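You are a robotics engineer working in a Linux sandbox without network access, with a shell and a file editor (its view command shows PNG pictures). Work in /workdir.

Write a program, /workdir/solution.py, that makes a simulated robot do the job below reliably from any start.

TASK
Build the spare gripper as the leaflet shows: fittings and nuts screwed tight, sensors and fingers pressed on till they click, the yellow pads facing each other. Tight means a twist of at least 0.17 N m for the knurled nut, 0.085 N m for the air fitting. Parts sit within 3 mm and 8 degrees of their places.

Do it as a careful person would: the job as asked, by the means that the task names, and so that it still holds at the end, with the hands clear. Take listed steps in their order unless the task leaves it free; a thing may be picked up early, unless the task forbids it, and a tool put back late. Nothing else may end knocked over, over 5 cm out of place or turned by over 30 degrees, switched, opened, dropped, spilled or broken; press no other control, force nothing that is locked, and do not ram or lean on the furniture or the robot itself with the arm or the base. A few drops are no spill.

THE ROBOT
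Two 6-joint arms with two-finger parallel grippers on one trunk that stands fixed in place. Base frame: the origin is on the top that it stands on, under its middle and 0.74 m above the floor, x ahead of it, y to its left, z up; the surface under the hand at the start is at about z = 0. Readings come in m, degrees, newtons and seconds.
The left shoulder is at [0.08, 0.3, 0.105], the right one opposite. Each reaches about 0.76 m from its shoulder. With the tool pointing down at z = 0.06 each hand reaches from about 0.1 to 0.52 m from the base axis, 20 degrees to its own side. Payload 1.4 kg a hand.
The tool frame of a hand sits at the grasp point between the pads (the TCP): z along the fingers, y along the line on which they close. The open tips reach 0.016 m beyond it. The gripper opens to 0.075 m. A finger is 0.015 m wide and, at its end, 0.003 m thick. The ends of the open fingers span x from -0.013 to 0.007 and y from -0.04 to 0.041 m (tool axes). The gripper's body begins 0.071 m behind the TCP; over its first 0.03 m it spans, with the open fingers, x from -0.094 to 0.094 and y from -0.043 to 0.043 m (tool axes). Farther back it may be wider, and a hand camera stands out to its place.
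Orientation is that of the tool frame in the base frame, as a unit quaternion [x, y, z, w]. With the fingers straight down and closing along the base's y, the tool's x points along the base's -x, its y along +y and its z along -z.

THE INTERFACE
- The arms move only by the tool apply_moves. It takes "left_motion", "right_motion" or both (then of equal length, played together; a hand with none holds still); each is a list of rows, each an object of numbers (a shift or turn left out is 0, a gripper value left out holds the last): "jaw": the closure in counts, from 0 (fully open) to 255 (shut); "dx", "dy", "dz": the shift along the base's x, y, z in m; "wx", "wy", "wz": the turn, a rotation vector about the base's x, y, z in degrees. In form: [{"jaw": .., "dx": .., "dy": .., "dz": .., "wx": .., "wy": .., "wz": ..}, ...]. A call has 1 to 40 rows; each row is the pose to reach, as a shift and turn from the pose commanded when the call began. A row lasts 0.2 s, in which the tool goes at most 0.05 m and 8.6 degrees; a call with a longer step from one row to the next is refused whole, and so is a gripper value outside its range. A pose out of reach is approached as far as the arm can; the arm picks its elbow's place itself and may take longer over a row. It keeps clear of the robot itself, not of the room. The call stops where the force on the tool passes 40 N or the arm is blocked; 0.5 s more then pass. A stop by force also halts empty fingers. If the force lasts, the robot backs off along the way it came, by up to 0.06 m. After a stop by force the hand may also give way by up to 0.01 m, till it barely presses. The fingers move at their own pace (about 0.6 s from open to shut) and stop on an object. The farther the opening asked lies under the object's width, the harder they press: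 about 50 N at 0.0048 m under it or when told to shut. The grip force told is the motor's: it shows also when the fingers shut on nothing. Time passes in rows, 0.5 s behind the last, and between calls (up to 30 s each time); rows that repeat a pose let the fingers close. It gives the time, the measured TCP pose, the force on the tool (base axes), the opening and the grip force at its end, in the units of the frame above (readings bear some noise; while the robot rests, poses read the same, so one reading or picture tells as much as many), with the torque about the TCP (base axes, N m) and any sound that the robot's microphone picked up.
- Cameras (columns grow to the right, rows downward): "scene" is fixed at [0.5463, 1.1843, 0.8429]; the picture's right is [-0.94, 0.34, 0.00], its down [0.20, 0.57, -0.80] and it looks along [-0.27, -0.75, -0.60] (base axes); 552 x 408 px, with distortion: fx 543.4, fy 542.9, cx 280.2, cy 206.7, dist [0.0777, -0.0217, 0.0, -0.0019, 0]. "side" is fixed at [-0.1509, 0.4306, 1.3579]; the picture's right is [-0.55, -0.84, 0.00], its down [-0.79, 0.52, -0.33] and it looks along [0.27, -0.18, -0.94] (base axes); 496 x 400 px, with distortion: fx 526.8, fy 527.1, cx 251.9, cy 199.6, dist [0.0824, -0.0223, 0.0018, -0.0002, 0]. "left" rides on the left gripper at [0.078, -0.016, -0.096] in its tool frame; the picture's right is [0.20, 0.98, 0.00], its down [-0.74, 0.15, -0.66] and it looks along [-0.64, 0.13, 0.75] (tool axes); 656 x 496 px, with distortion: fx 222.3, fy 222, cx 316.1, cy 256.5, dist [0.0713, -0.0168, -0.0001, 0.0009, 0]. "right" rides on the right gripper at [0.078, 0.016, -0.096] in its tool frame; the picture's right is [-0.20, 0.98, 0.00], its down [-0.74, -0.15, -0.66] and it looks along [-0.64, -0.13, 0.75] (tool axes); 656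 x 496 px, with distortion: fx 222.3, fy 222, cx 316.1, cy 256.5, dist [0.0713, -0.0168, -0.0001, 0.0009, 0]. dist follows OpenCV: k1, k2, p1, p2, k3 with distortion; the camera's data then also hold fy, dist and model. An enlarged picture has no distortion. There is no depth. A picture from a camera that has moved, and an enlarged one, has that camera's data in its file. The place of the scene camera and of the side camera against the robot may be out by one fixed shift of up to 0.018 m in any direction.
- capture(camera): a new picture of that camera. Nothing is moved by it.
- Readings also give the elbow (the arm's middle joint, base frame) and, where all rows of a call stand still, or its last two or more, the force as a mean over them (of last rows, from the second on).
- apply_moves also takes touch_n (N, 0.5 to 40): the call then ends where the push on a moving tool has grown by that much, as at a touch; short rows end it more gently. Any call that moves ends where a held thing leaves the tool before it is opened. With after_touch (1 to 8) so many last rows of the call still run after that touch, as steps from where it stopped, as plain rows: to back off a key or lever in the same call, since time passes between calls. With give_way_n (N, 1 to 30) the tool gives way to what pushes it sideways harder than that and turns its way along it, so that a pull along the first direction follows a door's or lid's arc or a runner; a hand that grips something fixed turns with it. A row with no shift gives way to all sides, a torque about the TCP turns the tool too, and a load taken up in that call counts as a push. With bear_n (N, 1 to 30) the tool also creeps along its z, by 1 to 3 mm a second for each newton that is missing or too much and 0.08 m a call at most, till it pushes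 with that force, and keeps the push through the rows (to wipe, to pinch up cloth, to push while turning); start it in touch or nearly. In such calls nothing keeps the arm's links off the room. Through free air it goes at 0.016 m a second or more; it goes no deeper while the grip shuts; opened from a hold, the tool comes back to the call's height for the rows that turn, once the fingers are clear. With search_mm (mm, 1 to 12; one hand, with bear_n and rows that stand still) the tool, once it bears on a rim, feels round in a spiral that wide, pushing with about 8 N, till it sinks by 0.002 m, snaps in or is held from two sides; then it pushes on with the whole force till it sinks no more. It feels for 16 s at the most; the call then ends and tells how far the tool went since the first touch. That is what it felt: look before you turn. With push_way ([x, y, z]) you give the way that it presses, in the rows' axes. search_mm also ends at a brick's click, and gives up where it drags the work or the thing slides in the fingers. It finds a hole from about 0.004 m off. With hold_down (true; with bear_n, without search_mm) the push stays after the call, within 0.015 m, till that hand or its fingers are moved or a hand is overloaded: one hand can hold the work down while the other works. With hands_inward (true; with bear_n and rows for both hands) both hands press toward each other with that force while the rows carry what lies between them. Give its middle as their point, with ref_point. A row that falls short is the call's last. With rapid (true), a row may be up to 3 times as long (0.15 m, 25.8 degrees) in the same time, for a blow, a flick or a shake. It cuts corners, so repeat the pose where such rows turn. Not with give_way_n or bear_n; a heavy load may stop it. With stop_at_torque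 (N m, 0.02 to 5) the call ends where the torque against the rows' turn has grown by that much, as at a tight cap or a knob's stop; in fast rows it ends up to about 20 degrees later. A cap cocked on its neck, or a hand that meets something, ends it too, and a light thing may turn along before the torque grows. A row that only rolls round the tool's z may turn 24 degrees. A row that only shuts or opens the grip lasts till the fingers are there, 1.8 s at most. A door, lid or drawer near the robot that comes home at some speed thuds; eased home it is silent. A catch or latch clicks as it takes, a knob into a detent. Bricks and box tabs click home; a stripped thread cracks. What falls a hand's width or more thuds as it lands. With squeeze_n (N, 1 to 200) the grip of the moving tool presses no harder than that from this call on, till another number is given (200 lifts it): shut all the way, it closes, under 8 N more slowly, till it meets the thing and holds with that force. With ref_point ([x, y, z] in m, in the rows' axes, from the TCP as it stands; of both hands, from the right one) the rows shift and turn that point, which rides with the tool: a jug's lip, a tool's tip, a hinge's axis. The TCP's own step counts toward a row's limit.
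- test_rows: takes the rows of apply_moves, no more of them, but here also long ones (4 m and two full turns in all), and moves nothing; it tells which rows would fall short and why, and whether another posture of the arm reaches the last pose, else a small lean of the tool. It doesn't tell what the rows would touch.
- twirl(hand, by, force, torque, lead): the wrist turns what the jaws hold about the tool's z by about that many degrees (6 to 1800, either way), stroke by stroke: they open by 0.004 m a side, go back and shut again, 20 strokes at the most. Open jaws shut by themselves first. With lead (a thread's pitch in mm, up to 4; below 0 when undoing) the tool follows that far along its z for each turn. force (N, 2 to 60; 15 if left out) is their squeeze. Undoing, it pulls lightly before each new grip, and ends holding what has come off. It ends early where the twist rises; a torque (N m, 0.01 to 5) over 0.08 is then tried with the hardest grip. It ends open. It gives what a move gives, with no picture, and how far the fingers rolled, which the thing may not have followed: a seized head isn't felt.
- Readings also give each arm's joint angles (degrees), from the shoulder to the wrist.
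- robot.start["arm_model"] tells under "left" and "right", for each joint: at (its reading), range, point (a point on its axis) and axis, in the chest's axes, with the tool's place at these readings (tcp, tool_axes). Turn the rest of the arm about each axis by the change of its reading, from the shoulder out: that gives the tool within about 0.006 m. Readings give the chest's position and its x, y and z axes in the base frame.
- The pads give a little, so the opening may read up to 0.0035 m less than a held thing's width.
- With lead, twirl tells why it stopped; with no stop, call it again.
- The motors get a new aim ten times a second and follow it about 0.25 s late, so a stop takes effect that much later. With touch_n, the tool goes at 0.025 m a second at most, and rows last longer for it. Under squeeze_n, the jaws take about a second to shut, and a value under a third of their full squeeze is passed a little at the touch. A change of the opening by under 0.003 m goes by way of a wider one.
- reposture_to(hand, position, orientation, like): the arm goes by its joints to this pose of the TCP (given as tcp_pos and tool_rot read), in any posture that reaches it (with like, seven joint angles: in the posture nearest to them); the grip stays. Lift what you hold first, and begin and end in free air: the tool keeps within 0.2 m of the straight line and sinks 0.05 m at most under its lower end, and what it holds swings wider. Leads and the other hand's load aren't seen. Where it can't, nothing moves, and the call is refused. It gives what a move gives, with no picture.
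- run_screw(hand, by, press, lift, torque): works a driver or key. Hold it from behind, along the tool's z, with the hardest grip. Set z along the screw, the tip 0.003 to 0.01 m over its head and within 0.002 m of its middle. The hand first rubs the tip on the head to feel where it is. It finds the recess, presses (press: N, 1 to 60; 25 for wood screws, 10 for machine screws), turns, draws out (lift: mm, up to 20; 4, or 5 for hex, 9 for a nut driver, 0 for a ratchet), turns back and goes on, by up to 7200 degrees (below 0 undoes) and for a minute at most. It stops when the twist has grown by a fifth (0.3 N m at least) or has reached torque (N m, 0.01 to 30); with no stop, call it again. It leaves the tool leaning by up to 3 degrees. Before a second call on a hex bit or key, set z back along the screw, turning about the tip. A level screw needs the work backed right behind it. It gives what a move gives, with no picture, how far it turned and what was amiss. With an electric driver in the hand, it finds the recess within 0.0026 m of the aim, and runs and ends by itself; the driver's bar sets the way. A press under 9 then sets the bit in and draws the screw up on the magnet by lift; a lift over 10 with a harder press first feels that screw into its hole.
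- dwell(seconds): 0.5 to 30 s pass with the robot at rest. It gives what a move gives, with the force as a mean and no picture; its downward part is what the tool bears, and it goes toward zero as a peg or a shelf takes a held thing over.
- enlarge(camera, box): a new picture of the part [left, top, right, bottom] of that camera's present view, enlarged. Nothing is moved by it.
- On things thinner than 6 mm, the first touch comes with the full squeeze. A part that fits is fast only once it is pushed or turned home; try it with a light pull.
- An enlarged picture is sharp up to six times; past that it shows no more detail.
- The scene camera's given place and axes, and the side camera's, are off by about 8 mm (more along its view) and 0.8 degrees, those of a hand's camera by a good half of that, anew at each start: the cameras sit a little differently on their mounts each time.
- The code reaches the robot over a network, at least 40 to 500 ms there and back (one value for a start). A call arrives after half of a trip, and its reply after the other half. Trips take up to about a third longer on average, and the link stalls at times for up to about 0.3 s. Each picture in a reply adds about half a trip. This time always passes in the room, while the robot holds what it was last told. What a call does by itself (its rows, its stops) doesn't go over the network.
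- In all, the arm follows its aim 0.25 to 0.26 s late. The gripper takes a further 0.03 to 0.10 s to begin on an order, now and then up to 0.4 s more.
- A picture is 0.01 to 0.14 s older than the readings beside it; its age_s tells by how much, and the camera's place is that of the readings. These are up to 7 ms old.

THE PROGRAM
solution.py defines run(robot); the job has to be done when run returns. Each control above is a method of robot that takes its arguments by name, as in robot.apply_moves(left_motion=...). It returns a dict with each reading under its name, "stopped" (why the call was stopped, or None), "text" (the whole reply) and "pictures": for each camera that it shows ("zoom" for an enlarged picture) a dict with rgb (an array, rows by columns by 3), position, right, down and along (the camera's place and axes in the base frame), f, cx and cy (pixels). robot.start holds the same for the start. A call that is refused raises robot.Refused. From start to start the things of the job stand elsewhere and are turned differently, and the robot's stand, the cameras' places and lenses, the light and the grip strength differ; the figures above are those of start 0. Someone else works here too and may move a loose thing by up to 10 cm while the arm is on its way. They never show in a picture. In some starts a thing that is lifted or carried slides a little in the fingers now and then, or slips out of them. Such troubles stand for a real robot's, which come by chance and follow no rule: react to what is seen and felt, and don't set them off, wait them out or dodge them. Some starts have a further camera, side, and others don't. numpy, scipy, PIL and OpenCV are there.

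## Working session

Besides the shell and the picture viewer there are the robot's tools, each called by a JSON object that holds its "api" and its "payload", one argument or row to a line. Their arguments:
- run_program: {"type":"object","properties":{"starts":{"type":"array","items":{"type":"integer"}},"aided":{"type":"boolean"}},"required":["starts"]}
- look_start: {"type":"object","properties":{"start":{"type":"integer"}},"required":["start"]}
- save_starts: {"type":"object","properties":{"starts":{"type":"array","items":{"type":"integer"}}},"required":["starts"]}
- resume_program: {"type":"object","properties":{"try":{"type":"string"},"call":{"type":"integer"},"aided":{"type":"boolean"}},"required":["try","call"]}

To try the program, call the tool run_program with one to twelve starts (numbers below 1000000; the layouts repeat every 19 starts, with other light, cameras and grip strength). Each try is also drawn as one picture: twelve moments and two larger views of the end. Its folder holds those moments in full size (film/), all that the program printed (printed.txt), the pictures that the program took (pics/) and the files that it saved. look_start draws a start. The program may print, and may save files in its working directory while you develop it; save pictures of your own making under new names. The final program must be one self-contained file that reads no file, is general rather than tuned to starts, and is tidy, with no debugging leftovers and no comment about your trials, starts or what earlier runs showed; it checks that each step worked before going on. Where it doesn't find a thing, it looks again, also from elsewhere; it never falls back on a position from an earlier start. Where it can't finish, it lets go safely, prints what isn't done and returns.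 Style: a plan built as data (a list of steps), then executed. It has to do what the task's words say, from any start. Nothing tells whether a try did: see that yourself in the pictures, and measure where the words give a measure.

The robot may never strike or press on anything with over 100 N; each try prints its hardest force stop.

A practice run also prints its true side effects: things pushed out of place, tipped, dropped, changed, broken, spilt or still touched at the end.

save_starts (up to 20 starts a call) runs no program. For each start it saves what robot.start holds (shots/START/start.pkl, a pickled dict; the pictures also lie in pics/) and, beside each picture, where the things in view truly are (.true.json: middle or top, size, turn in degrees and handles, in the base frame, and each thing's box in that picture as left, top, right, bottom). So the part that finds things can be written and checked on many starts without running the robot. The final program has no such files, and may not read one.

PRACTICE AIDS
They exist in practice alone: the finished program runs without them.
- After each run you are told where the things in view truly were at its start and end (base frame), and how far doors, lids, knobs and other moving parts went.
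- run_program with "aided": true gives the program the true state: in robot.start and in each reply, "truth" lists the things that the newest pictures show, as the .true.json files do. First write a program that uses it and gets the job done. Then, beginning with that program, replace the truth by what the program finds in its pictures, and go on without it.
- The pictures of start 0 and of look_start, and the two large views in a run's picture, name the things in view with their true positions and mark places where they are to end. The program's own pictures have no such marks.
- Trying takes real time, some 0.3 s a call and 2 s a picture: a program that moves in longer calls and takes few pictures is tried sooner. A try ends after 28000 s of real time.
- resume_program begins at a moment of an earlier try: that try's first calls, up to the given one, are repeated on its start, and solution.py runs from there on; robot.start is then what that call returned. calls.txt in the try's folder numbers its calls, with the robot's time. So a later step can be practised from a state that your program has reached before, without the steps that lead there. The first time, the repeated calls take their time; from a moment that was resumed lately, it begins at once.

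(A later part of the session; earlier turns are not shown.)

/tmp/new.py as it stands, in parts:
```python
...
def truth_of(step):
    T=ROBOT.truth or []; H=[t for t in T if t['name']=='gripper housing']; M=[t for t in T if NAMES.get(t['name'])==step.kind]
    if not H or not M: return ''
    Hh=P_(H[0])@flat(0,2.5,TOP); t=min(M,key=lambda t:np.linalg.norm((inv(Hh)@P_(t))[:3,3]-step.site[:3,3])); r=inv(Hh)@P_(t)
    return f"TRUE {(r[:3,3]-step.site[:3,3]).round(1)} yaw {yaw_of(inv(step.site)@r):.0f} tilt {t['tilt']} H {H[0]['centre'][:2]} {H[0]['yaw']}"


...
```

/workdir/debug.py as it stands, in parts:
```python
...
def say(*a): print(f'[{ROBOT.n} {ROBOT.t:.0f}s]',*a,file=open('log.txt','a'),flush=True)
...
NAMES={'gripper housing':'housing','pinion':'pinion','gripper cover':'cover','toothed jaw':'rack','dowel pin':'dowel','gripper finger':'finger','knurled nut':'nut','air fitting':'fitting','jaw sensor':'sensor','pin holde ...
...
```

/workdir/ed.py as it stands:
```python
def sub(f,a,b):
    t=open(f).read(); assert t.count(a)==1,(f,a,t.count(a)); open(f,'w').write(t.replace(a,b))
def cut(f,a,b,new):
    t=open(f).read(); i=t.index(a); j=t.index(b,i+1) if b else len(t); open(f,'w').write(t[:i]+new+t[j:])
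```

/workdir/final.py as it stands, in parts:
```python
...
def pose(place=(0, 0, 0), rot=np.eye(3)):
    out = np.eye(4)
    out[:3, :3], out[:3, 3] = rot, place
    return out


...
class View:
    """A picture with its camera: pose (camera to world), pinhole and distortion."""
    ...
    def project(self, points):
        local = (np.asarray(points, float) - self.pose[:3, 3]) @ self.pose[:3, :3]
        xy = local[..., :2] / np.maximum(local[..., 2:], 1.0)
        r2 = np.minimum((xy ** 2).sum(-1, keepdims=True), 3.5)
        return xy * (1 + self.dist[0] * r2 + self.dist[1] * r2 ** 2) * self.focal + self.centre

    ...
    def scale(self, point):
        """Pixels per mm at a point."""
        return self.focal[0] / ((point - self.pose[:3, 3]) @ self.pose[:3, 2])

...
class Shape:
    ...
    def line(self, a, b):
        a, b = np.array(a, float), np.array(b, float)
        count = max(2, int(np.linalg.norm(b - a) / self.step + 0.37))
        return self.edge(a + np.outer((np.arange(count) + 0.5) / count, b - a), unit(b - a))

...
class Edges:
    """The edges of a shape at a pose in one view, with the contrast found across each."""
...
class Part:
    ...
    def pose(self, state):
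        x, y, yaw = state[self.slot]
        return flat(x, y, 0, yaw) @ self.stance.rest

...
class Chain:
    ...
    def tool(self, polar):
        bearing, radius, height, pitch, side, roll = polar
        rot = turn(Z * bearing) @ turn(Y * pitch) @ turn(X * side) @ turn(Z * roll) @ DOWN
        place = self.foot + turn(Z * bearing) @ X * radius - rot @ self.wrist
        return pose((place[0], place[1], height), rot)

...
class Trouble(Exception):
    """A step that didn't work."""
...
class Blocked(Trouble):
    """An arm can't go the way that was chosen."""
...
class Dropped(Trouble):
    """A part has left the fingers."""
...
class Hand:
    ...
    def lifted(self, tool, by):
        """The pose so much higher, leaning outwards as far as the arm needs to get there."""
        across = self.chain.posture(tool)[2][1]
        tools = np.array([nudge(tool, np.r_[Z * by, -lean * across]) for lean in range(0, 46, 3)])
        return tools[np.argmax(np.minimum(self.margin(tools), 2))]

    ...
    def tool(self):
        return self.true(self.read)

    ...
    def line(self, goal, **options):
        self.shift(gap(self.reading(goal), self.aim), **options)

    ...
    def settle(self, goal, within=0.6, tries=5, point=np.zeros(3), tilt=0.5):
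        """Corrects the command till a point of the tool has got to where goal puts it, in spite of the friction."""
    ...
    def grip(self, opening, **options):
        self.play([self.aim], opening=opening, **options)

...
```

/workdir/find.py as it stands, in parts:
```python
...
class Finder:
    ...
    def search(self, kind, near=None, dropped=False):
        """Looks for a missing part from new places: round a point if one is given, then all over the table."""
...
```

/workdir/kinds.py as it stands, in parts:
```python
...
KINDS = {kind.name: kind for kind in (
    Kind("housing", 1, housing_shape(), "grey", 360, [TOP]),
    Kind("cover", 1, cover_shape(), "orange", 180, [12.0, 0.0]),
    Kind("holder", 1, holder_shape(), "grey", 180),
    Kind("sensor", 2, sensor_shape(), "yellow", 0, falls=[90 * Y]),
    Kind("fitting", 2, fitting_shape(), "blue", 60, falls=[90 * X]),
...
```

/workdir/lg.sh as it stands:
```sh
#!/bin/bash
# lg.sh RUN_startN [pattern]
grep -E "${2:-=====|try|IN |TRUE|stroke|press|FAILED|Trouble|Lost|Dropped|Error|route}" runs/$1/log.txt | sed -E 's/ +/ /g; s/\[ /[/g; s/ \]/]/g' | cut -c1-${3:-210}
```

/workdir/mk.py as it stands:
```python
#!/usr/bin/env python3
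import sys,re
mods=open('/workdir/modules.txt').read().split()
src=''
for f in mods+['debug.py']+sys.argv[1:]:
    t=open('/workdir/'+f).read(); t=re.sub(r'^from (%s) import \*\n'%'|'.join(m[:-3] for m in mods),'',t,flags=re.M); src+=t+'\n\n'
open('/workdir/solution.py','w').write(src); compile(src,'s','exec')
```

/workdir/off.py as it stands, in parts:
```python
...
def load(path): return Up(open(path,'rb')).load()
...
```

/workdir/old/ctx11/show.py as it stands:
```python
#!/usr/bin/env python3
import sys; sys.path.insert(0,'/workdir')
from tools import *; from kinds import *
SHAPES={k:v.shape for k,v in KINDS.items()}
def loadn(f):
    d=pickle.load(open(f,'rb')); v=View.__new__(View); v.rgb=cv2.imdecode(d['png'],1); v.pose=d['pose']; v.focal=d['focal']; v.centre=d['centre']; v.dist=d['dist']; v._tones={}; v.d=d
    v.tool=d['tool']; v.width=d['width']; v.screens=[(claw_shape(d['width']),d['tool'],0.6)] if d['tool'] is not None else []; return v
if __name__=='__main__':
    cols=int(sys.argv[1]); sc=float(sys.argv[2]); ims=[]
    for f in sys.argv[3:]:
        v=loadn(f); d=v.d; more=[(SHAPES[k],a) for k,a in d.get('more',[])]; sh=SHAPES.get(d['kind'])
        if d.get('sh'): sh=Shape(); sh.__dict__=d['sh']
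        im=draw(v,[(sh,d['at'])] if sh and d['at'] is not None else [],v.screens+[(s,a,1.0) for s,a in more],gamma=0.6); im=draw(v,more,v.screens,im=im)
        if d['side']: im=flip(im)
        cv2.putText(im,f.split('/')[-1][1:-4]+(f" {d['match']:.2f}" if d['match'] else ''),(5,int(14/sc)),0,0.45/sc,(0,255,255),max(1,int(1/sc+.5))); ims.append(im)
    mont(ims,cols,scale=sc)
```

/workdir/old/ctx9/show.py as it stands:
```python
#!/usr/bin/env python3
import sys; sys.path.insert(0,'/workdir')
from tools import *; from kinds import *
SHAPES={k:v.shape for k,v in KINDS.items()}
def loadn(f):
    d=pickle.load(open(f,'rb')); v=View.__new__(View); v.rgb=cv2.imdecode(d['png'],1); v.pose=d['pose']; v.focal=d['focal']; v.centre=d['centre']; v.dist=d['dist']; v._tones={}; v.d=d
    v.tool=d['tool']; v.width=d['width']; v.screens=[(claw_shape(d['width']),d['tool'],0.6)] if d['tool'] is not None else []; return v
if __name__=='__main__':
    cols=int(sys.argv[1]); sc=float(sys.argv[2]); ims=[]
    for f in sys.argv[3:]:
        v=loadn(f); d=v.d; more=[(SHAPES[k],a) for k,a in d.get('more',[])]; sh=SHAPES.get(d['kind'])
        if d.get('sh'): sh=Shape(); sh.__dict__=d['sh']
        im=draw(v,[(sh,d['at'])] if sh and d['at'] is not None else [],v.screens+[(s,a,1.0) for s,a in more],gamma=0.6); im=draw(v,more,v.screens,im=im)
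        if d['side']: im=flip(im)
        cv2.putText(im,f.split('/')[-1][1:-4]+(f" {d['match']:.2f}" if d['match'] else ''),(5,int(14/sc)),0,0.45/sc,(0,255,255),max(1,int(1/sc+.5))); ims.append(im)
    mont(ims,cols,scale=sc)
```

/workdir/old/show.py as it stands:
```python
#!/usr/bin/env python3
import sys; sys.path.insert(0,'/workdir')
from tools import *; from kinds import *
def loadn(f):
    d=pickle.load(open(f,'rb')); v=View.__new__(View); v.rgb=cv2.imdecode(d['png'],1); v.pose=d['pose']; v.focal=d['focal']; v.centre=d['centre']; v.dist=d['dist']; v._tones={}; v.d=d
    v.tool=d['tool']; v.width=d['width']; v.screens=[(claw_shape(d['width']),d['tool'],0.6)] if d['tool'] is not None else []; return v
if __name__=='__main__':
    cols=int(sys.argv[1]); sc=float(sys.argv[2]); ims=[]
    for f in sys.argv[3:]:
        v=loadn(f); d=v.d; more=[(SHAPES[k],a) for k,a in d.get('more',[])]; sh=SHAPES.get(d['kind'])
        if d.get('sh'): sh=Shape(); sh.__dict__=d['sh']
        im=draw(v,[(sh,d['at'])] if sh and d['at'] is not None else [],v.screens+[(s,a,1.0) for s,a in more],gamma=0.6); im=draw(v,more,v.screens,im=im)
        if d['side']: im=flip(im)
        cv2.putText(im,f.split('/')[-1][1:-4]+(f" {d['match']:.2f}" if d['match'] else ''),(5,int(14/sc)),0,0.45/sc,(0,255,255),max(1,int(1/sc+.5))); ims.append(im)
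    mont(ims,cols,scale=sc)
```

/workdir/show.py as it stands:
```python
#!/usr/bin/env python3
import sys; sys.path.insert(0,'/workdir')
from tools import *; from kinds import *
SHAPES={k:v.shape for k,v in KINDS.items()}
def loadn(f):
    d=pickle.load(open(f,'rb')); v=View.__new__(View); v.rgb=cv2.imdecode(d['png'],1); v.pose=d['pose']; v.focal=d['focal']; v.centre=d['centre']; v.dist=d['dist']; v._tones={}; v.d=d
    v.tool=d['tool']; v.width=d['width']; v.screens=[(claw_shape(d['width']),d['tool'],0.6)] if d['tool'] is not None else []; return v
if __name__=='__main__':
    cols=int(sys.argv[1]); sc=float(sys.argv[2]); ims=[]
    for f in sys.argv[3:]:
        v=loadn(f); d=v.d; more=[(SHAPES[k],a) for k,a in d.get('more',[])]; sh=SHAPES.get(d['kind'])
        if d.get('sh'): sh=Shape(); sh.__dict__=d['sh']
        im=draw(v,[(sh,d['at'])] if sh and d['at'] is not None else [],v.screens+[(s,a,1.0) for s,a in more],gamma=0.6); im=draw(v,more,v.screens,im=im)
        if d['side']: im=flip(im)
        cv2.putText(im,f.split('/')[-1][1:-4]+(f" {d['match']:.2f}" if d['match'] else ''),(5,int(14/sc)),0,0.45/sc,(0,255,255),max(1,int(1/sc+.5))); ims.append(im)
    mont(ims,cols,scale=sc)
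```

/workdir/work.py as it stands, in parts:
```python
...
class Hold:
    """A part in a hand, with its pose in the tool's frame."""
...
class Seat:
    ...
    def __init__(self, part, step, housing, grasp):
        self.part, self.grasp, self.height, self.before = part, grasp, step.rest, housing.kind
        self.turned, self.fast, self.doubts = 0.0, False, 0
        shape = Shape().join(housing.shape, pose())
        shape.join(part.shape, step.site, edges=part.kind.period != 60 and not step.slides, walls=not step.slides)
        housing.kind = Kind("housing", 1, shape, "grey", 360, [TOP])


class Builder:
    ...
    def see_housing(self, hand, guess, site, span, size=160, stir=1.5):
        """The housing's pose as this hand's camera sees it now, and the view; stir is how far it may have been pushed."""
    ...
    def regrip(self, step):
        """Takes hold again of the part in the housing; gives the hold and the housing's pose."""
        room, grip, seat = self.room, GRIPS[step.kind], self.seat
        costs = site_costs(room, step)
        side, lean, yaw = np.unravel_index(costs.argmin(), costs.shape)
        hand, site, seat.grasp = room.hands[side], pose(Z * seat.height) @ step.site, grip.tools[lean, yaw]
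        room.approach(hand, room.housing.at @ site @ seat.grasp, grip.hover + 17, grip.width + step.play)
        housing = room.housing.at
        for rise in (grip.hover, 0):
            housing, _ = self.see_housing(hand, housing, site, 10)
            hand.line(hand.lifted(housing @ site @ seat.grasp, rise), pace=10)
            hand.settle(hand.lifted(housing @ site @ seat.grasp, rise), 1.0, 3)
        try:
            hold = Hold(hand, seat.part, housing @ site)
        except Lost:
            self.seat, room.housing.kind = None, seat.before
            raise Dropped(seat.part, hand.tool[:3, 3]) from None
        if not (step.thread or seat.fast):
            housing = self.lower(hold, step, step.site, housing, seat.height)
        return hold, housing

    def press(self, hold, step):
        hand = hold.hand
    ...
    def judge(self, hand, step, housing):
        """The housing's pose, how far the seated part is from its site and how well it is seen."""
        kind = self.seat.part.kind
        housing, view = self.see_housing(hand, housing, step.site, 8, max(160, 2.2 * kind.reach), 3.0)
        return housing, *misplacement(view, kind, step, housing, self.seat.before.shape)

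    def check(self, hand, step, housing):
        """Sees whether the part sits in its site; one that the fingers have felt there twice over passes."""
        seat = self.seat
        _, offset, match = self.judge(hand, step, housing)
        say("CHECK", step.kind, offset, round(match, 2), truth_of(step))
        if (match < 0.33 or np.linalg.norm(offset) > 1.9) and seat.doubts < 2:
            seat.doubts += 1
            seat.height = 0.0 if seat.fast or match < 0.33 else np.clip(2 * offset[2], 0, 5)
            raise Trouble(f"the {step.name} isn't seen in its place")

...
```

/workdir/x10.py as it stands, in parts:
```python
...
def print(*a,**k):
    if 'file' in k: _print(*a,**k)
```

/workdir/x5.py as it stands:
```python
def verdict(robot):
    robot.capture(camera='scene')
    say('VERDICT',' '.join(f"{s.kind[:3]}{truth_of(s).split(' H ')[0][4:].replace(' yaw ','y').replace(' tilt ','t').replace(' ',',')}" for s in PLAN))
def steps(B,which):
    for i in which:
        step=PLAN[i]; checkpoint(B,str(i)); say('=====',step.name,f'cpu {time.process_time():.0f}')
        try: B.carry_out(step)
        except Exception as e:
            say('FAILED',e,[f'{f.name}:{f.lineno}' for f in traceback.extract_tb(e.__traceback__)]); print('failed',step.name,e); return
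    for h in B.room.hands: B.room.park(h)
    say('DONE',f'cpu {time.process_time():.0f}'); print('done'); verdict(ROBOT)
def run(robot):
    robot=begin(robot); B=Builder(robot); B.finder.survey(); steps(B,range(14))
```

```bash
cd /workdir; for s in 328 329 330 331 332 333 334 335 336 337 338 339; do echo "== $s: $(ls runs/038_start$s | grep ck_drop | tr '\n' ' ')"; ./lg.sh 038_start$s "MODE|INJECT|FAILED|TROUBLE" 190 | sed -E 's/^\[[0-9]+ [0-9]+s\] //' | grep -v "INJECT drop"; done
```

```text
== 328: ck_drop4.pk ck_drop5.pk ck_drop7.pk 
MODE (2, 3) (4, 5, 7)
INJECT now [([381.0, 201.0, 30.0], 72.0, 0), ([392.0, 187.0, 44.0], 72.0, 0), ([376.0, 217.0, 43.0], -107.0, 65)]
INJECT now [([381.0, 201.0, 30.0], 72.0, 0), ([423.0, 150.0, 52.0], -158.0, 0), ([489.0, -106.0, 14.0], 110.0, 0)]
INJECT now [([381.0, 201.0, 30.0], 72.0, 0), ([397.0, 239.0, 54.0], -108.0, 13)]
== 329: ck_drop4.pk ck_drop5.pk ck_drop7.pk 
MODE (2, 3) (4, 5, 7)
INJECT now [([361.0, -192.0, 30.0], -102.0, 0), ([349.0, -179.0, 44.0], -102.0, 0), ([317.0, -153.0, 45.0], 92.0, 90)]
INJECT now [([361.0, -192.0, 30.0], -102.0, 0), ([448.0, -357.0, 14.0], 8.0, 0), ([328.0, -249.0, 43.0], 16.0, 89)]
INJECT now [([361.0, -192.0, 30.0], -102.0, 0), ([254.0, -119.0, 4.0], -108.0, 180)]
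== 330: ck_drop10.pk ck_drop11.pk ck_drop12.pk ck_drop13.pk ck_drop8.pk ck_drop9.pk 
MODE (3, 4, 7) (8, 10, 12, 9, 11, 13)
INJECT now [([303.0, 172.0, 30.0], 9.0, 0), ([157.0, 87.0, 9.0], 111.0, 0), ([421.0, 30.0, 12.0], -8.0, 90)]
INJECT now [([303.0, 172.0, 30.0], 9.0, 0), ([368.0, -114.0, 24.0], 122.0, 0), ([321.0, 173.0, 70.0], -168.0, 0)]
INJECT now [([303.0, 172.0, 30.0], 9.0, 0), ([288.0, 292.0, 41.0], 112.0, 84), ([424.0, 555.0, 34.0], -133.0, 0)]
INJECT now [([303.0, 172.0, 30.0], 9.0, 0), ([236.0, 109.0, 9.0], -130.0, 180), ([421.0, 30.0, 12.0], 167.0, 90)]
INJECT now [([303.0, 172.0, 30.0], 9.0, 0), ([339.0, 174.0, 54.0], -141.0, 90), ([293.0, 199.0, 54.0], -145.0, 91)]
INJECT now [([303.0, 172.0, 30.0], 9.0, 0), ([290.0, 311.0, 10.0], -137.0, 86), ([354.0, 204.0, 80.0], -169.0, 0)]
== 331: ck_drop4.pk ck_drop5.pk ck_drop7.pk 
MODE (2, 3) (4, 5, 7)
INJECT now [([177.0, -8.0, 30.0], 19.0, 0), ([172.0, -25.0, 44.0], 19.0, 0), ([188.0, 33.0, 56.0], -168.0, 0)]
INJECT now [([177.0, -8.0, 30.0], 19.0, 0), ([360.0, -380.0, 14.0], 11.0, 0), ([250.0, 0.0, 40.0], -117.0, 0)]
INJECT now [([177.0, -8.0, 30.0], 19.0, 0), ([211.0, 29.0, 61.0], -4.0, 7)]
== 332: ck_drop10.pk ck_drop11.pk ck_drop12.pk ck_drop13.pk ck_drop8.pk ck_drop9.pk 
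MODE (3, 4, 7) (8, 10, 12, 9, 11, 13)
INJECT now [([364.0, 103.0, 30.0], -93.0, 0), ([499.0, -184.0, 9.0], -147.0, 0), ([347.0, 54.0, 55.0], 136.0, 180)]
INJECT now [([364.0, 103.0, 30.0], -93.0, 0), ([121.0, -167.0, 24.0], 65.0, 0), ([343.0, 25.0, 70.0], 122.0, 0)]
INJECT now [([364.0, 103.0, 30.0], -93.0, 0), ([213.0, 171.0, 8.0], 156.0, 100), ([247.0, 234.0, 34.0], 152.0, 0)]
INJECT now [([364.0, 103.0, 30.0], -93.0, 0), ([315.0, 133.0, 46.0], 19.0, 32), ([347.0, 54.0, 55.0], 136.0, 180)]
INJECT now [([364.0, 103.0, 30.0], -93.0, 0), ([398.0, 67.0, 62.0], 89.0, 0), ([263.0, 76.0, 8.0], 51.0, 90)]
INJECT now [([364.0, 103.0, 30.0], -93.0, 0), ([213.0, 171.0, 8.0], 156.0, 100), ([348.0, 119.0, 67.0], 37.0, 89)]
== 333: ck_drop4.pk ck_drop7.pk 
MODE (2, 3) (4, 5, 7)
INJECT now [([250.0, 297.0, 30.0], -21.0, 0), ([311.0, 443.0, 7.0], 75.0, 90), ([234.0, 287.0, 44.0], -21.0, 0)]
FAILED Lost("the dowel isn't where it was")
INJECT now [([250.0, 297.0, 30.0], -21.0, 0), ([282.0, 314.0, 55.0], 177.0, 26)]
== 334: ck_drop7.pk 
MODE (2, 3, 4, 5, 6) (7,)
== 335: ck_drop0.pk ck_drop2.pk ck_drop3.pk 
MODE () (0, 2, 3)
INJECT now [([352.0, 186.0, 30.0], -79.0, 0), ([327.0, 149.0, 47.0], -94.0, 90), ([463.0, -97.0, 18.0], -36.0, 0)]
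INJECT now [([352.0, 186.0, 30.0], -79.0, 0), ([326.0, 175.0, 51.0], -130.0, 0)]
INJECT now [([352.0, 186.0, 30.0], -79.0, 0), ([320.0, 533.0, 18.0], 176.0, 0), ([330.0, 220.0, 56.0], -55.0, 0)]
== 336: ck_drop7.pk 
MODE (2, 3, 4, 5, 6) (7,)
INJECT now [([264.0, 83.0, 30.0], -39.0, 0), ([266.0, 85.0, 42.0], -39.0, 0)]
== 337: 
MODE (2, 3, 4, 5, 6) (7,)
TROUBLE the second toothed jaw isn't seen in its place in ['mount', 'check']
TROUBLE the second toothed jaw doesn't go in in ['mount', 'regrip', 'lower']
TROUBLE the rack has left the fingers in ['mount', 'regrip']
FAILED Hopeless("the rack can't be found") ['run:2281', 'carry_out:2152', 'mount:2121', 'require:1490', 'search:1506']
== 338: ck_drop4.pk ck_drop5.pk ck_drop7.pk 
MODE (2, 3) (4, 5, 7)
INJECT now [([358.0, 4.0, 30.0], 64.0, 0), ([355.0, 20.0, 42.0], -114.0, 69), ([368.0, -12.0, 44.0], 64.0, 0)]
INJECT now [([358.0, 4.0, 30.0], 64.0, 0), ([227.0, -242.0, 14.0], 10.0, 0), ([427.0, 38.0, 5.0], 108.0, 90)]
INJECT now [([358.0, 4.0, 30.0], 64.0, 0), ([341.0, 48.0, 53.0], 78.0, 24)]
== 339: ck_drop10.pk ck_drop11.pk ck_drop12.pk ck_drop13.pk ck_drop8.pk ck_drop9.pk 
MODE (3, 4, 7) (8, 10, 12, 9, 11, 13)
INJECT now [([332.0, 68.0, 30.0], -91.0, 0), ([215.0, 66.0, 9.0], -110.0, 0), ([313.0, 14.0, 55.0], 177.0, 180)]
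INJECT now [([332.0, 68.0, 30.0], -91.0, 0), ([295.0, 35.0, 55.0], 159.0, 56), ([363.0, -288.0, 24.0], -109.0, 0)]
INJECT now [([332.0, 68.0, 30.0], -91.0, 0), ([350.0, 71.0, 56.0], -48.0, 86), ([175.0, 182.0, 34.0], 170.0, 0)]
INJECT now [([332.0, 68.0, 30.0], -91.0, 0), ([290.0, 232.0, 9.0], 14.0, 180), ([313.0, 14.0, 55.0], 176.0, 180)]
INJECT now [([332.0, 68.0, 30.0], -91.0, 0), ([295.0, 35.0, 55.0], 159.0, 56), ([445.0, 29.0, 8.0], 53.0, 90)]
INJECT now [([332.0, 68.0, 30.0], -91.0, 0), ([350.0, 71.0, 56.0], -48.0, 86), ([276.0, 156.0, 10.0], 79.0, 86)]
```

```bash
cd /workdir && ./lg.sh 038_start337 "=====|try|centre|CHECK|TROUBLE|held|missed|STOP|route" 200 | awk '/===== first toothed/{p=1} p' | cut -c1-190 | head -90
```

```text
[79 171s] ===== first toothed jaw
[81 175s] route left -4.4 lean 0 None
[90 183s] held 0.54 news [-0.06 -0.08 -1.04 0.49 0.74 0.19] surprise 2.0 taken [-0.41 -0.07 -0.42 0.28 0.58 0.12]
[92 186s] held 0.48 news [0.12 -0.06 -1.46 -0.68 0.48 -0.38] surprise 2.4 taken [-0.41 -0.1 -0.45 -0.19 0.5 -0.09]
[96 189s] held 0.49 news [0.14 -0.03 -1.54 -0.58 0.47 -0.44] surprise 2.4 taken [-0.43 -0.07 -0.46 -0.11 0.5 -0.14]
[99 193s] try 0 settled [-0.2 -0.26 0.51] landed [-0.32 -0.16 5.31] end [0.21 0.81 -0.37 0.2 -0.15 -0.01] f [0.3 -0.6 1.8] 
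[102 195s] centre [-0.09 -1. -1.27] 0.7 TRUE [0.5 -0.4 0.] yaw 1 tilt 0 H [0.287, 0.223] -96.0
[105 198s] CHECK rack [-0.18 0.04 0.09] 0.6 TRUE [0.5 -0.4 0.] yaw 1 tilt 0 H [0.287, 0.223] -96.0
[105 198s] ===== second toothed jaw
[107 201s] route left -4.3 lean 0 None
[119 211s] held 0.41 news [-0.29 0.38 0.14 -0.41 -0.5 -0.18] surprise 1.2 taken [-0.12 0.22 -0.12 -0.21 -0.39 -0.07]
[121 216s] held 0.59 news [0.64 -0.15 -0.97 0.03 0.89 0.05] surprise 1.5 taken [0.25 0.01 -0.29 0.01 0.72 -0.]
[125 219s] held 0.54 news [0.03 -0.04 -0.3 -0.01 0.57 0.4] surprise 0.4 taken [-0.11 0.01 -0.1 -0.02 0.39 0.33]
[128 223s] try 0 settled [-0.11 -0.3 -0.15] landed [-1.01 -0.45 5.18] end [-0.8 0.51 -0.75 0.59 0.08 -0.14] f [1.1 0.4 1.9] 
[131 225s] centre [-0.51 0.6 0.91] 0.64 TRUE [-1. 0.3 0.] yaw 1 tilt 0 H [0.287, 0.223] -96.0
[134 228s] CHECK rack [-0.34 1.93 2.13] 0.56 TRUE [-1. 0.3 0.] yaw 1 tilt 0 H [0.287, 0.223] -96.0
[134 228s] TROUBLE the second toothed jaw isn't seen in its place in ['mount', 'check']
[147 242s] held 0.59 news [1.1 -0.61 -0.19 0.11 -1.33 0.14] surprise 3.7 taken [1.15 -0.44 0.15 -0.14 -0.41 0.02]
[149 245s] try 0 settled [-0.21 -0.19 0.1] landed [0.01 0.13 4.13] end [0.01 0.13 4.13 -0.95 0.28 -0.25] f [-1.8 0.4 3.2] 
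[151 246s] held 0.63 news [-0.44 -0.29 1.43 0.45 -4.37 0.74] surprise 11.2 taken [0.18 -0.28 0.67 0.17 -1.67 0.38]
[158 253s] try 1 settled [0.21 -0.45 -0.24] landed [-0.37 0.21 3.32] end [-0.37 0.21 3.32 -0.68 0.37 0.21] f [-2.1 0.2 3.1] 
[160 254s] held 0.63 news [0.36 -1.08 1.81 2.29 0.13 -0.29] surprise 15.3 taken [0.53 -0.77 0.7 0.69 -0.32 -0.38]
[167 261s] try 2 settled [0.82 0.11 0.31] landed [0.22 -0.38 2.71] end [0.22 -0.38 2.71 -0.62 0.11 -0.08] f [-2. 0.3 3.8] 
[169 263s] held 0.6 news [0.36 -0.58 1.17 1.25 -0.75 0.22] surprise 5.5 taken [0.57 -0.44 0.46 0.39 -0.45 0.07]
[176 270s] try 3 settled [0.99 -1.58 0.61] landed [-0.36 -0.14 3.04] end [-0.36 -0.14 3.04 -0.28 0.4 0.11] f [-0.7 0.4 5.8] 
[178 271s] held 0.56 news [1.79 -0.64 0.71 1.4 1.14 0.2] surprise 5.4 taken [1.66 -0.42 0.34 0.41 0.09 0.21]
[181 275s] try 4 settled [0.18 0.12 -0.63] landed [-0.61 -0.32 2.76] end [-0.61 -0.32 2.76 -0.21 0.16 -0.2] f [-3.8 0.9 1.9] 
[183 276s] held 0.61 news [0.19 -1.01 1.76 2.03 -0.87 -0.21] surprise 14.6 taken [0.48 -0.74 0.73 0.62 -0.65 -0.37]
[190 283s] try 5 settled [0.49 0.39 0.03] landed [1.05 0.2 3.03] end [1.05 0.2 3.03 -0.56 0.38 0.09] f [-3.3 0.9 4.2] 
[193 285s] held 0.61 news [-0.22 -0.73 1.69 1.61 -2.64 0.48] surprise 12.5 taken [0.28 -0.56 0.71 0.58 -1.14 0.19]
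[200 292s] try 6 settled [1.03 -0.36 0.27] landed [-0.97 0.01 3.86] end [-0.97 0.01 3.86 -0.59 0.57 -0.08] f [-3.1 -0.6 4.4] 
[203 294s] held 0.64 news [0.41 -1.32 1.79 2.99 0.3 -0.37] surprise 21.5 taken [0.56 -0.91 0.78 0.89 -0.29 -0.45]
[210 301s] try 7 settled [0.04 0.08 -0.18] landed [-0.03 -0.61 2.74] end [-0.03 -0.61 2.74 -0.65 0.34 -0.02] f [-2.6 1. 3.3] 
[212 303s] held 0.63 news [-0.3 -0.69 1.44 1.4 -3.45 0.57] surprise 12.9 taken [0.24 -0.53 0.7 0.5 -1.39 0.23]
[219 310s] try 8 settled [1.19 -0.69 -0.33] landed [0.15 0.21 3.38] end [0.15 0.21 3.38 -0.43 0.44 0.03] f [-3.3 1.3 6.4] 
[221 311s] held 0.63 news [0.4 -1.34 1.9 3.11 0.24 -0.25] surprise 21.9 taken [0.6 -0.9 0.82 0.84 -0.28 -0.36]
[228 318s] try 9 settled [0.5 -0.91 -0.49] landed [-3.48 0.01 3.3] end [-3.48 0.01 3.3 -0.22 1.12 -0.06] f [-2.3 0.3 3.9] 
[233 322s] held 0.59 news [-0.5 -1.01 2.12 1.88 -3.26 0.51] surprise 20.8 taken [0.1 -0.78 0.92 0.59 -1.44 0.14]
[237 326s] try 10 settled [-0.03 -0.22 0.35] landed [0.85 -0.43 3.27] end [0.85 -0.43 3.27 -0.39 0.12 0.08] f [-1.3 -0.7 5.5] 
[240 328s] held 0.6 news [0.14 -1.41 1.92 2.87 -0.39 -0.39] surprise 24.3 taken [0.38 -0.99 0.82 0.9 -0.58 -0.55]
[247 335s] try 11 settled [1.45 -0.43 0.31] landed [0.02 -0.03 2.69] end [0.02 -0.03 2.69 -0.76 0.11 0.12] f [-4.1 0.3 3.1] 
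[250 337s] held 0.61 news [-0.3 -1.2 -1.16 0.9 -3.71 0.33] surprise 14.8 taken [-0.22 -0.79 0.12 0.19 -1.16 -0.]
[257 344s] try 12 settled [-0.76 -0.63 0.04] landed [-1.77 -0.04 3.7] end [-1.77 -0.04 3.7 -0.05 0.32 0.15] f [-3.6 0.3 5.2] 
[262 348s] held 0.62 news [0.4 -0.91 0.17 0.9 -4.47 0.54] surprise 14.3 taken [0.81 -0.65 0.46 0.27 -1.58 0.16]
[269 355s] try 13 settled [0.76 -0.05 -0.81] landed [3.07 -0.21 3.66] end [3.07 -0.21 3.66 -0.48 0.07 0.25] f [-3.9 1.7 6.8] 
[269 355s] TROUBLE the second toothed jaw doesn't go in in ['mount', 'regrip', 'lower']
[285 374s] missed p [302.59 183.3 75.76] lag [3.9 -3.9 10.3] f [-1.2 2. 11.9] tq [0.15 0.07 0.02] w 0.0 g 45 
[286 375s] STOP left left hand out of reach, approached as far as the arm can: row 1 (row 1: the arm can't take that pose from this posture; short by 0.0 m and 4.0 degrees)
[286 375s] TROUBLE the rack has left the fingers in ['mount', 'regrip']
```

```bash
cd /workdir && cat > t90.py <<'E'
import re,glob,numpy as np,collections
rows=[]
for f in sorted(glob.glob('runs/03[0-9]_*/log.txt')):
    for l in open(f):
        m=re.search(r'\[(\d+) .*CHECK (\w+) \[(.*?)\] ([\d.]+) TRUE \[(.*?)\] yaw (-?\d+) tilt (\d+)',l)
        if m: rows.append((f.split('/')[1],int(m[1]),m[2],np.array(m[3].split(),float),float(m[4]),np.array(m[5].split(),float),int(m[7])))
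by=collections.defaultdict(list)
for r in rows: by[r[2]].append(r)
for k,v in by.items():
    n=np.array([np.linalg.norm(r[3]) for r in v]); print(k,len(v),'norm pct',np.percentile(n,[50,90,97]).round(2),'match pct',np.percentile([r[4] for r in v],[1,5,50]).round(2))
    for r in v:
        doubt=r[4]<.33 or np.linalg.norm(r[3])>1.9; bad=abs(r[5][2])>1.2 or np.linalg.norm(r[5])>2.9 or r[6]>2
        if doubt or bad: print('   ',r[0],r[1],r[3],r[4],'TRUE',r[5],r[6],'DOUBT'*int(doubt),'BAD'*int(bad))
E
python3 t90.py
```

```text
fitting 96 norm pct [0.32 0.69 0.79] match pct [0.54 0.58 0.64]
pinion 59 norm pct [0.26 0.42 0.56] match pct [0.7  0.7  0.76]
rack 113 norm pct [0.71 1.68 2.05] match pct [0.51 0.53 0.62]
    030_start135 336 [-1.17 -0.16  0.78] 0.52 TRUE [8.  1.1 0. ] 0  BAD
    031_start162 347 [-0.66  1.36 -1.48] 0.7 TRUE [-0.8  0.2  0. ] 0 DOUBT 
    033_start209 189 [ 1.21 -1.25 -1.26] 0.59 TRUE [ 2.3 -0.4  0. ] 0 DOUBT 
    034_start212 348 [-0.11 -1.36 -1.36] 0.59 TRUE [-0.7 -0.3  0. ] 0 DOUBT 
    036_start308 328 [ 0.55  1.31 -1.33] 0.66 TRUE [1.  0.3 0. ] 0 DOUBT 
    036_start315 386 [-0.26  2.2   1.93] 0.67 TRUE [-0.8  0.1  0. ] 0 DOUBT 
    038_start337 134 [-0.34  1.93  2.13] 0.56 TRUE [-1.   0.3  0. ] 0 DOUBT 
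dowel 87 norm pct [0.58 0.92 1.19] match pct [0.42 0.44 0.56]
    034_start210 536 [-0.22  0.12 -0.22] 0.68 TRUE [0.1 0.2 0. ] 180  BAD
    034_start211 517 [ 0.66  0.51 -0.29] 0.56 TRUE [0.8 0.9 0. ] 180  BAD
    034_start215 492 [ 0.18 -0.28 -0.11] 0.59 TRUE [-0.5 -1.   0. ] 180  BAD
cover 46 norm pct [0.54 0.78 0.87] match pct [0.8  0.81 0.85]
nut 81 norm pct [0.33 0.66 0.87] match pct [0.69 0.7  0.75]
sensor 83 norm pct [1.1  1.57 1.88] match pct [0.57 0.63 0.72]
    033_start209 643 [-0.23  1.11  1.62] 0.69 TRUE [0.  0.7 1. ] 0 DOUBT 
    036_start304 869 [-0.02  1.16  1.75] 0.67 TRUE [0.  0.3 0. ] 0 DOUBT 
    036_start304 884 [-0.43  1.15  1.77] 0.65 TRUE [1.  0.3 0. ] 0 DOUBT 
finger 74 norm pct [0.64 1.1  1.21] match pct [0.64 0.71 0.77]
```

```bash
cd /workdir && ls runs/038_start337/n013[0-4]* runs/036_start315/n038[3-6]*; ./show.py 2 0.9 runs/038_start337/n0131_check.pkl runs/038_start337/n0134_check.pkl runs/036_start315/n0383_check.pkl runs/036_start315/n0386_check.pkl
```

```text
runs/036_start315/n0383_check.pkl
runs/036_start315/n0383_housing.pkl
runs/036_start315/n0386_check.pkl
runs/036_start315/n0386_housing.pkl
runs/038_start337/n0131_check.pkl
runs/038_start337/n0131_housing.pkl
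runs/038_start337/n0134_check.pkl
runs/038_start337/n0134_housing.pkl
```

View /workdir/v/a.png

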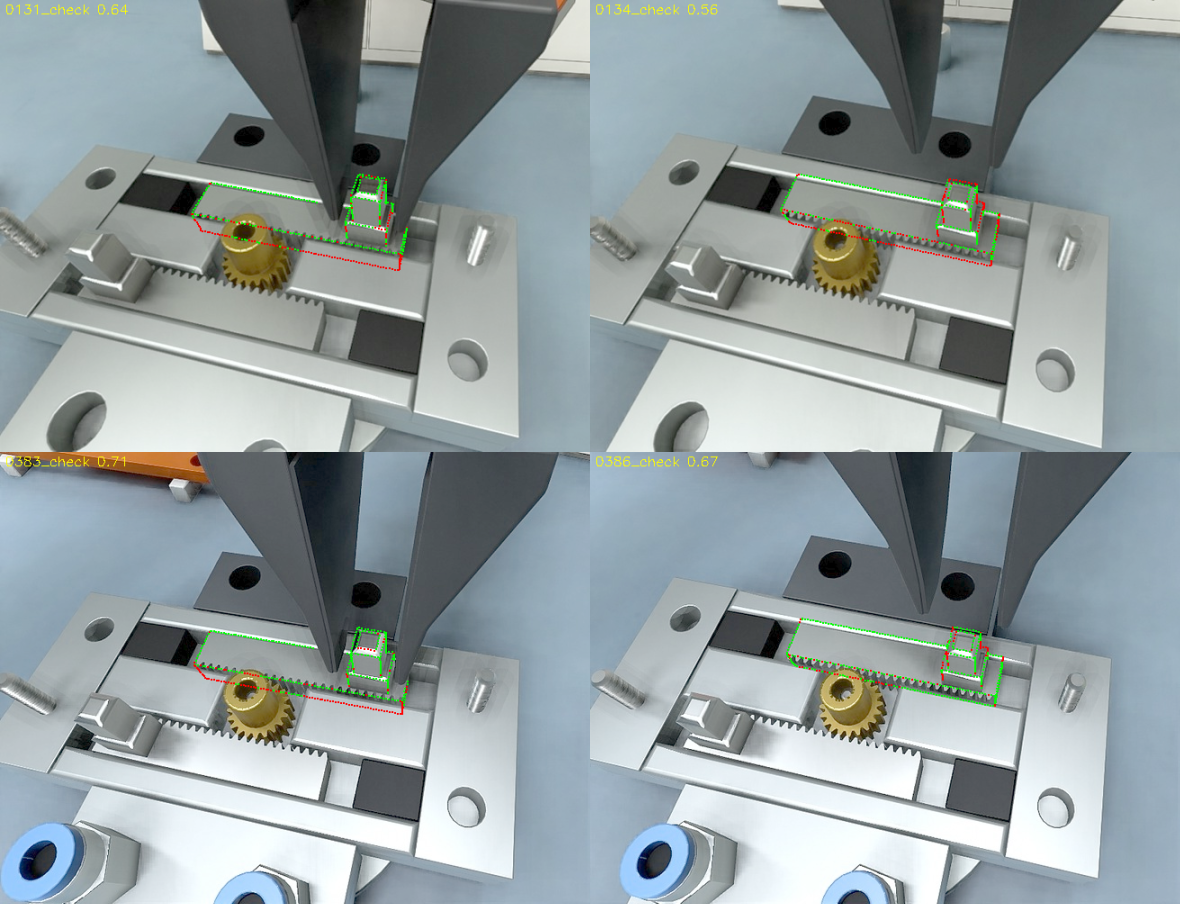

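```bash
cd /workdir && python3 - <<'E'
from ed import *
sub('work.py','''        """Sees whether the part sits in its site; one that the fingers have felt there twice over passes."""
        seat = self.seat
        _, offset, match = self.judge(hand, step, housing)
        say("CHECK", step.kind, offset, round(match, 2), truth_of(step))
        if (match < 0.33 or np.linalg.norm(offset) > 1.9) and seat.doubts < 2:
            seat.doubts += 1
''','''        """Sees whether the part sits in its site, again from farther up if in doubt; one felt there twice over passes."""
        seat = self.seat
        for look in range(3):
            if look:
                hand.line(hand.lifted(hand.tool, 10))
            housing, offset, match = self.judge(hand, step, housing)
            say("CHECK", step.kind, offset, round(match, 2), truth_of(step))
            if match > 0.33 and np.linalg.norm(offset) < (3.5 if step.slides else 2.5):
                return
        if seat.doubts < 2:
            seat.doubts += 1
''')
sub('work.py','''        housing = room.housing.at
        for rise in (grip.hover, 0):
            housing, _ = self.see_housing(hand, housing, site, 10)
            hand.line(hand.lifted(housing @ site @ seat.grasp, rise), pace=10)
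            hand.settle(hand.lifted(housing @ site @ seat.grasp, rise), 1.0, 3)
        try:
            hold = Hold(hand, seat.part, housing @ site)
        except Lost:
            self.seat, room.housing.kind = None, seat.before
            raise Dropped(seat.part, hand.tool[:3, 3]) from None
''','''        housing = room.housing.at
        for rise in (grip.hover, 0):
            housing, offset, match = self.judge(hand, step, housing)
            at = housing @ pose(X * offset[0] * (step.slides and match > 0.33)) @ site
            hand.line(hand.lifted(at @ seat.grasp, rise), pace=10)
            hand.settle(hand.lifted(at @ seat.grasp, rise), 1.0, 3)
        try:
            hold = Hold(hand, seat.part, at)
        except Lost:
            seat.misses += 1
            if seat.misses < 3 and match > 0.33:
                raise Trouble(f"the fingers miss the {step.name}") from None
            self.seat, room.housing.kind = None, seat.before
            raise Dropped(seat.part, hand.tool[:3, 3]) from None
''')
sub('work.py',"self.turned, self.fast, self.doubts = 0.0, False, 0","self.turned, self.fast, self.doubts, self.misses = 0.0, False, 0, 0")
E
./lg.sh 038_start337 "." 200 | awk '/^\[269 /{p=1} p' | head -16;  ./lg.sh 036_start315 "." 200 | awk '/^\[386 /{p=1} p' | grep -v housing | head -24
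```

```text
[269 355s] try 13 settled [0.76 -0.05 -0.81] landed [3.07 -0.21 3.66] end [3.07 -0.21 3.66 -0.48 0.07 0.25] f [-3.9 1.7 6.8] 
[269 355s] TROUBLE the second toothed jaw doesn't go in in ['mount', 'regrip', 'lower']
[273 359s] travel left 1 18.4 [304.19 186.31 115.26]
[275 365s] housing [-1.01 -1.47 -0.05 -0.32 0.45 0.29] 0.77
[280 369s] housing [0.18 -0.2 0.05 0.04 -0.14 -0.05] 0.74
[285 374s] missed p [302.59 183.3 75.76] lag [3.9 -3.9 10.3] f [-1.2 2. 11.9] tq [0.15 0.07 0.02] w 0.0 g 45 
[286 375s] STOP left left hand out of reach, approached as far as the arm can: row 1 (row 1: the arm can't take that pose from this posture; short by 0.0 m and 4.0 degrees)
[286 375s] TROUBLE the rack has left the fingers in ['mount', 'regrip']
[288 377s] travel left 1 2.0 [225. 320. 165.]
[289 383s] travel right 1 14.7 [205.01 51.92 105.22]
[291 387s] travel right 1 13.9 [225. -320. 165.]
[292 391s] travel left 1 7.0 [281.05 122.59 138.02]
[294 393s] travel left 1 20.9 [251.74 242.6 162.27]
[296 399s] travel left 1 42.6 [371.5 190.15 157.84]
[298 401s] travel left 1 13.9 [225. 320. 165.]
[299 408s] travel right 1 14.4 [365.94 -14.16 118.14]
[386 530s] CHECK rack [-0.26 2.2 1.93] 0.67 TRUE [-0.8 0.1 0.] yaw 0 tilt 0 H [0.312, 0.105] -81.0
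[386 530s] TROUBLE the second toothed jaw isn't seen in its place in ['mount', 'check']
[388 532s] travel left 1 13.8 [225. 320. 165.]
[389 535s] travel right 1 14.4 [335.8 66.49 114.52]
[398 545s] held 0.58 news [3.86 -0.08 -1.19 -0.54 -0.14 1.13] surprise 4.4 taken [3.48 -0.1 -0.81 -0.4 -0.25 0.98]
[404 552s] try 0 settled [0.16 0.05 1.38] landed [-0.84 0.2 2.91] end [-0.84 0.2 2.91 0.03 -0.14 0.14] f [-0.7 -1.1 1.3] 
[409 555s] held 0.62 news [-0.3 -1. 3.77 0.98 -0.59 0.87] surprise 14.2 taken [1.62 -0.39 0.44 0.45 -0.77 0.67]
[416 563s] try 1 settled [-0.13 -1.41 0.1] landed [-1.12 0.71 1.65] end [-1.12 0.71 1.65 0.07 0.11 0.14] f [-1. -1.8 1.5] 
[419 564s] centre [-2.82 0.59 0.86] 0.53 TRUE [-2.9 -0.6 0.] yaw 0 tilt 0 H [0.312, 0.105] -81.0
[426 571s] centre [-2.93 0.72 0.91] 0.52 TRUE [-3.8 0.6 0.] yaw 0 tilt 0 H [0.312, 0.105] -81.0
[433 577s] centre [-2.8 -0.05 0.67] 0.51 TRUE [-2.8 0.4 0.] yaw 0 tilt 0 H [0.312, 0.105] -81.0
[440 583s] centre [-1.61 0.78 0.61] 0.54 TRUE [-1.8 0.3 0.] yaw -1 tilt 0 H [0.312, 0.105] -81.0
[447 589s] centre [-0.18 0.77 0.3] 0.55 TRUE [-0.1 0.1 0.] yaw 1 tilt 0 H [0.312, 0.105] -82.0
[450 592s] CHECK rack [-0.11 1.15 0.25] 0.55 TRUE [-0.1 0.1 0.] yaw 0 tilt 0 H [0.312, 0.105] -82.0
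[450 592s] CHECKPOINT 5
[450 592s] ===== first dowel pin cpu 97
[450 592s] travel right 1 13.7 [225. -320. 165.]
[451 597s] travel left 2 0.6 [205.98 35.15 79.]
[453 600s] see dowel [-0.39 -2.53 -0.9 -0.1 -0.27 0.07] 0.52 0.6
[453 600s] route left -1.4 lean 0 None
[453 600s] eased [0. 0. 0. 0. 0. 0.]
[457 604s] see dowel [0.21 -0.07 -0.53 -0.36 -0.48 -0.12] 0.67 0.52
[460 607s] at grasp [-0.05 0.44 0.98 -0.01 -0.01 0.02] true [1.6 3.7] yaw 12.0 tilt 0
[461 608s] gripped p [205.52 32.72 33.02] lag [-1.1 0.5 0.3] f [-0.5 0. 0.2] tq [0.04 -0.01 0.] w 8.3 g 54 
```

```bash
cd /workdir && python3 - <<'E'
from ed import *
sub('work.py','''            hand.settle(hand.lifted(at @ seat.grasp, rise), 1.0, 3)
        try:
''','''            if hand.settle(hand.lifted(at @ seat.grasp, rise), 1.0, 3)[2] < -4:
                raise Blocked(f"the fingers don't get down to the {step.name}")
        try:
''')
E
./mk.py x5.py; cat > pd.py <<'E'
# perched dataset
from off import *
import off
def sample_(path):
    B,kind,place,data,truth=load(path)[1]; views=[]
    for d in data:
        v=View.__new__(View); v.rgb=cv2.imdecode(d['png'],1); v.pose,v.focal,v.centre,v.dist,v._tones=d['pose'],d['focal'],d['centre'],d['dist'],{}
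        v.hand=[h for h in B.room.hands if h.side==d['side']][0]; v.width=d['width']; v.corrector=(lambda t:lambda s:t)(d['tool']); v.hand.place(v); views.append(v)
    H=B.room.housing.middle
    T=sorted([t for t in truth if NAMES.get(t['name'])==kind],key=lambda t:np.linalg.norm(np.multiply(t['centre'],1000)[:2]-place[:2]))
    return B,KINDS[kind],place,views,T
ALL=sorted(glob.glob('runs/038_*/ck_drop*.pk'),key=os.path.getmtime)
def tile(views,centre,size,draws=(),px=260):
    out=[]
    for v in views:
        im=v.rgb.copy()
        for shape,at,col in draws:
            e=Edges(v,shape,at,2,v.screens)
            for p in e.pixels: cv2.circle(im,tuple(int(x) for x in p),1,col,-1)
        c=v.project(centre); h=size/2*abs(v.scale(centre)); M=np.array([[-px/2/h,0,px/2+c[0]*px/2/h],[0,-px/2/h,px/2+c[1]*px/2/h]])
        out.append(cv2.warpAffine(im,M,(px,px),flags=cv2.INTER_AREA))
    while len(out)<6: out.append(np.zeros((px,px,3),np.uint8))
    return np.hstack(out)
E
cat > t91.py <<'E'
from pd import *
rows=[]
for p in ['328/ck_drop4','329/ck_drop4','333/ck_drop7','339/ck_drop10','332/ck_drop13']:
    B,kind,place,views,T=sample_('runs/038_start'+p+'.pk'); c=np.multiply(T[0]['centre'],1000); rows.append(tile(views,c,max(130,2.4*kind.reach),px=220))
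    print(p,[round(v.scale(c),1) for v in views],views[0].rgb.shape,T[0].keys())
cv2.imwrite('v/a.png',np.vstack(rows)[...,::-1])
E
OMP_NUM_THREADS=1 python3 t91.py
```

```text
328/ck_drop4 [np.float64(1.3), np.float64(1.4), np.float64(1.4), np.float64(1.7), np.float64(2.0), np.float64(1.6)] (502, 656, 3) dict_keys(['name', 'centre', 'size', 'yaw', 'tilt', 'foot_top_z'])
329/ck_drop4 [np.float64(2.8), np.float64(1.6), np.float64(1.9), np.float64(1.5), np.float64(1.5), np.float64(1.7)] (502, 656, 3) dict_keys(['name', 'centre', 'size', 'yaw', 'tilt', 'foot_top_z'])
333/ck_drop7 [np.float64(1.3), np.float64(1.1), np.float64(1.8), np.float64(1.6), np.float64(1.4), np.float64(2.4)] (502, 656, 3) dict_keys(['name', 'centre', 'size', 'yaw', 'tilt', 'foot_top_z'])
339/ck_drop10 [np.float64(1.8), np.float64(1.7), np.float64(1.6), np.float64(1.6), np.float64(2.6), np.float64(1.1)] (502, 656, 3) dict_keys(['name', 'centre', 'size', 'yaw', 'tilt', 'foot_top_z'])
332/ck_drop13 [np.float64(1.2), np.float64(1.9), np.float64(1.8), np.float64(1.5), np.float64(1.5), np.float64(3.5)] (502, 656, 3) dict_keys(['name', 'centre', 'size', 'yaw', 'tilt', 'foot_top_z'])
```

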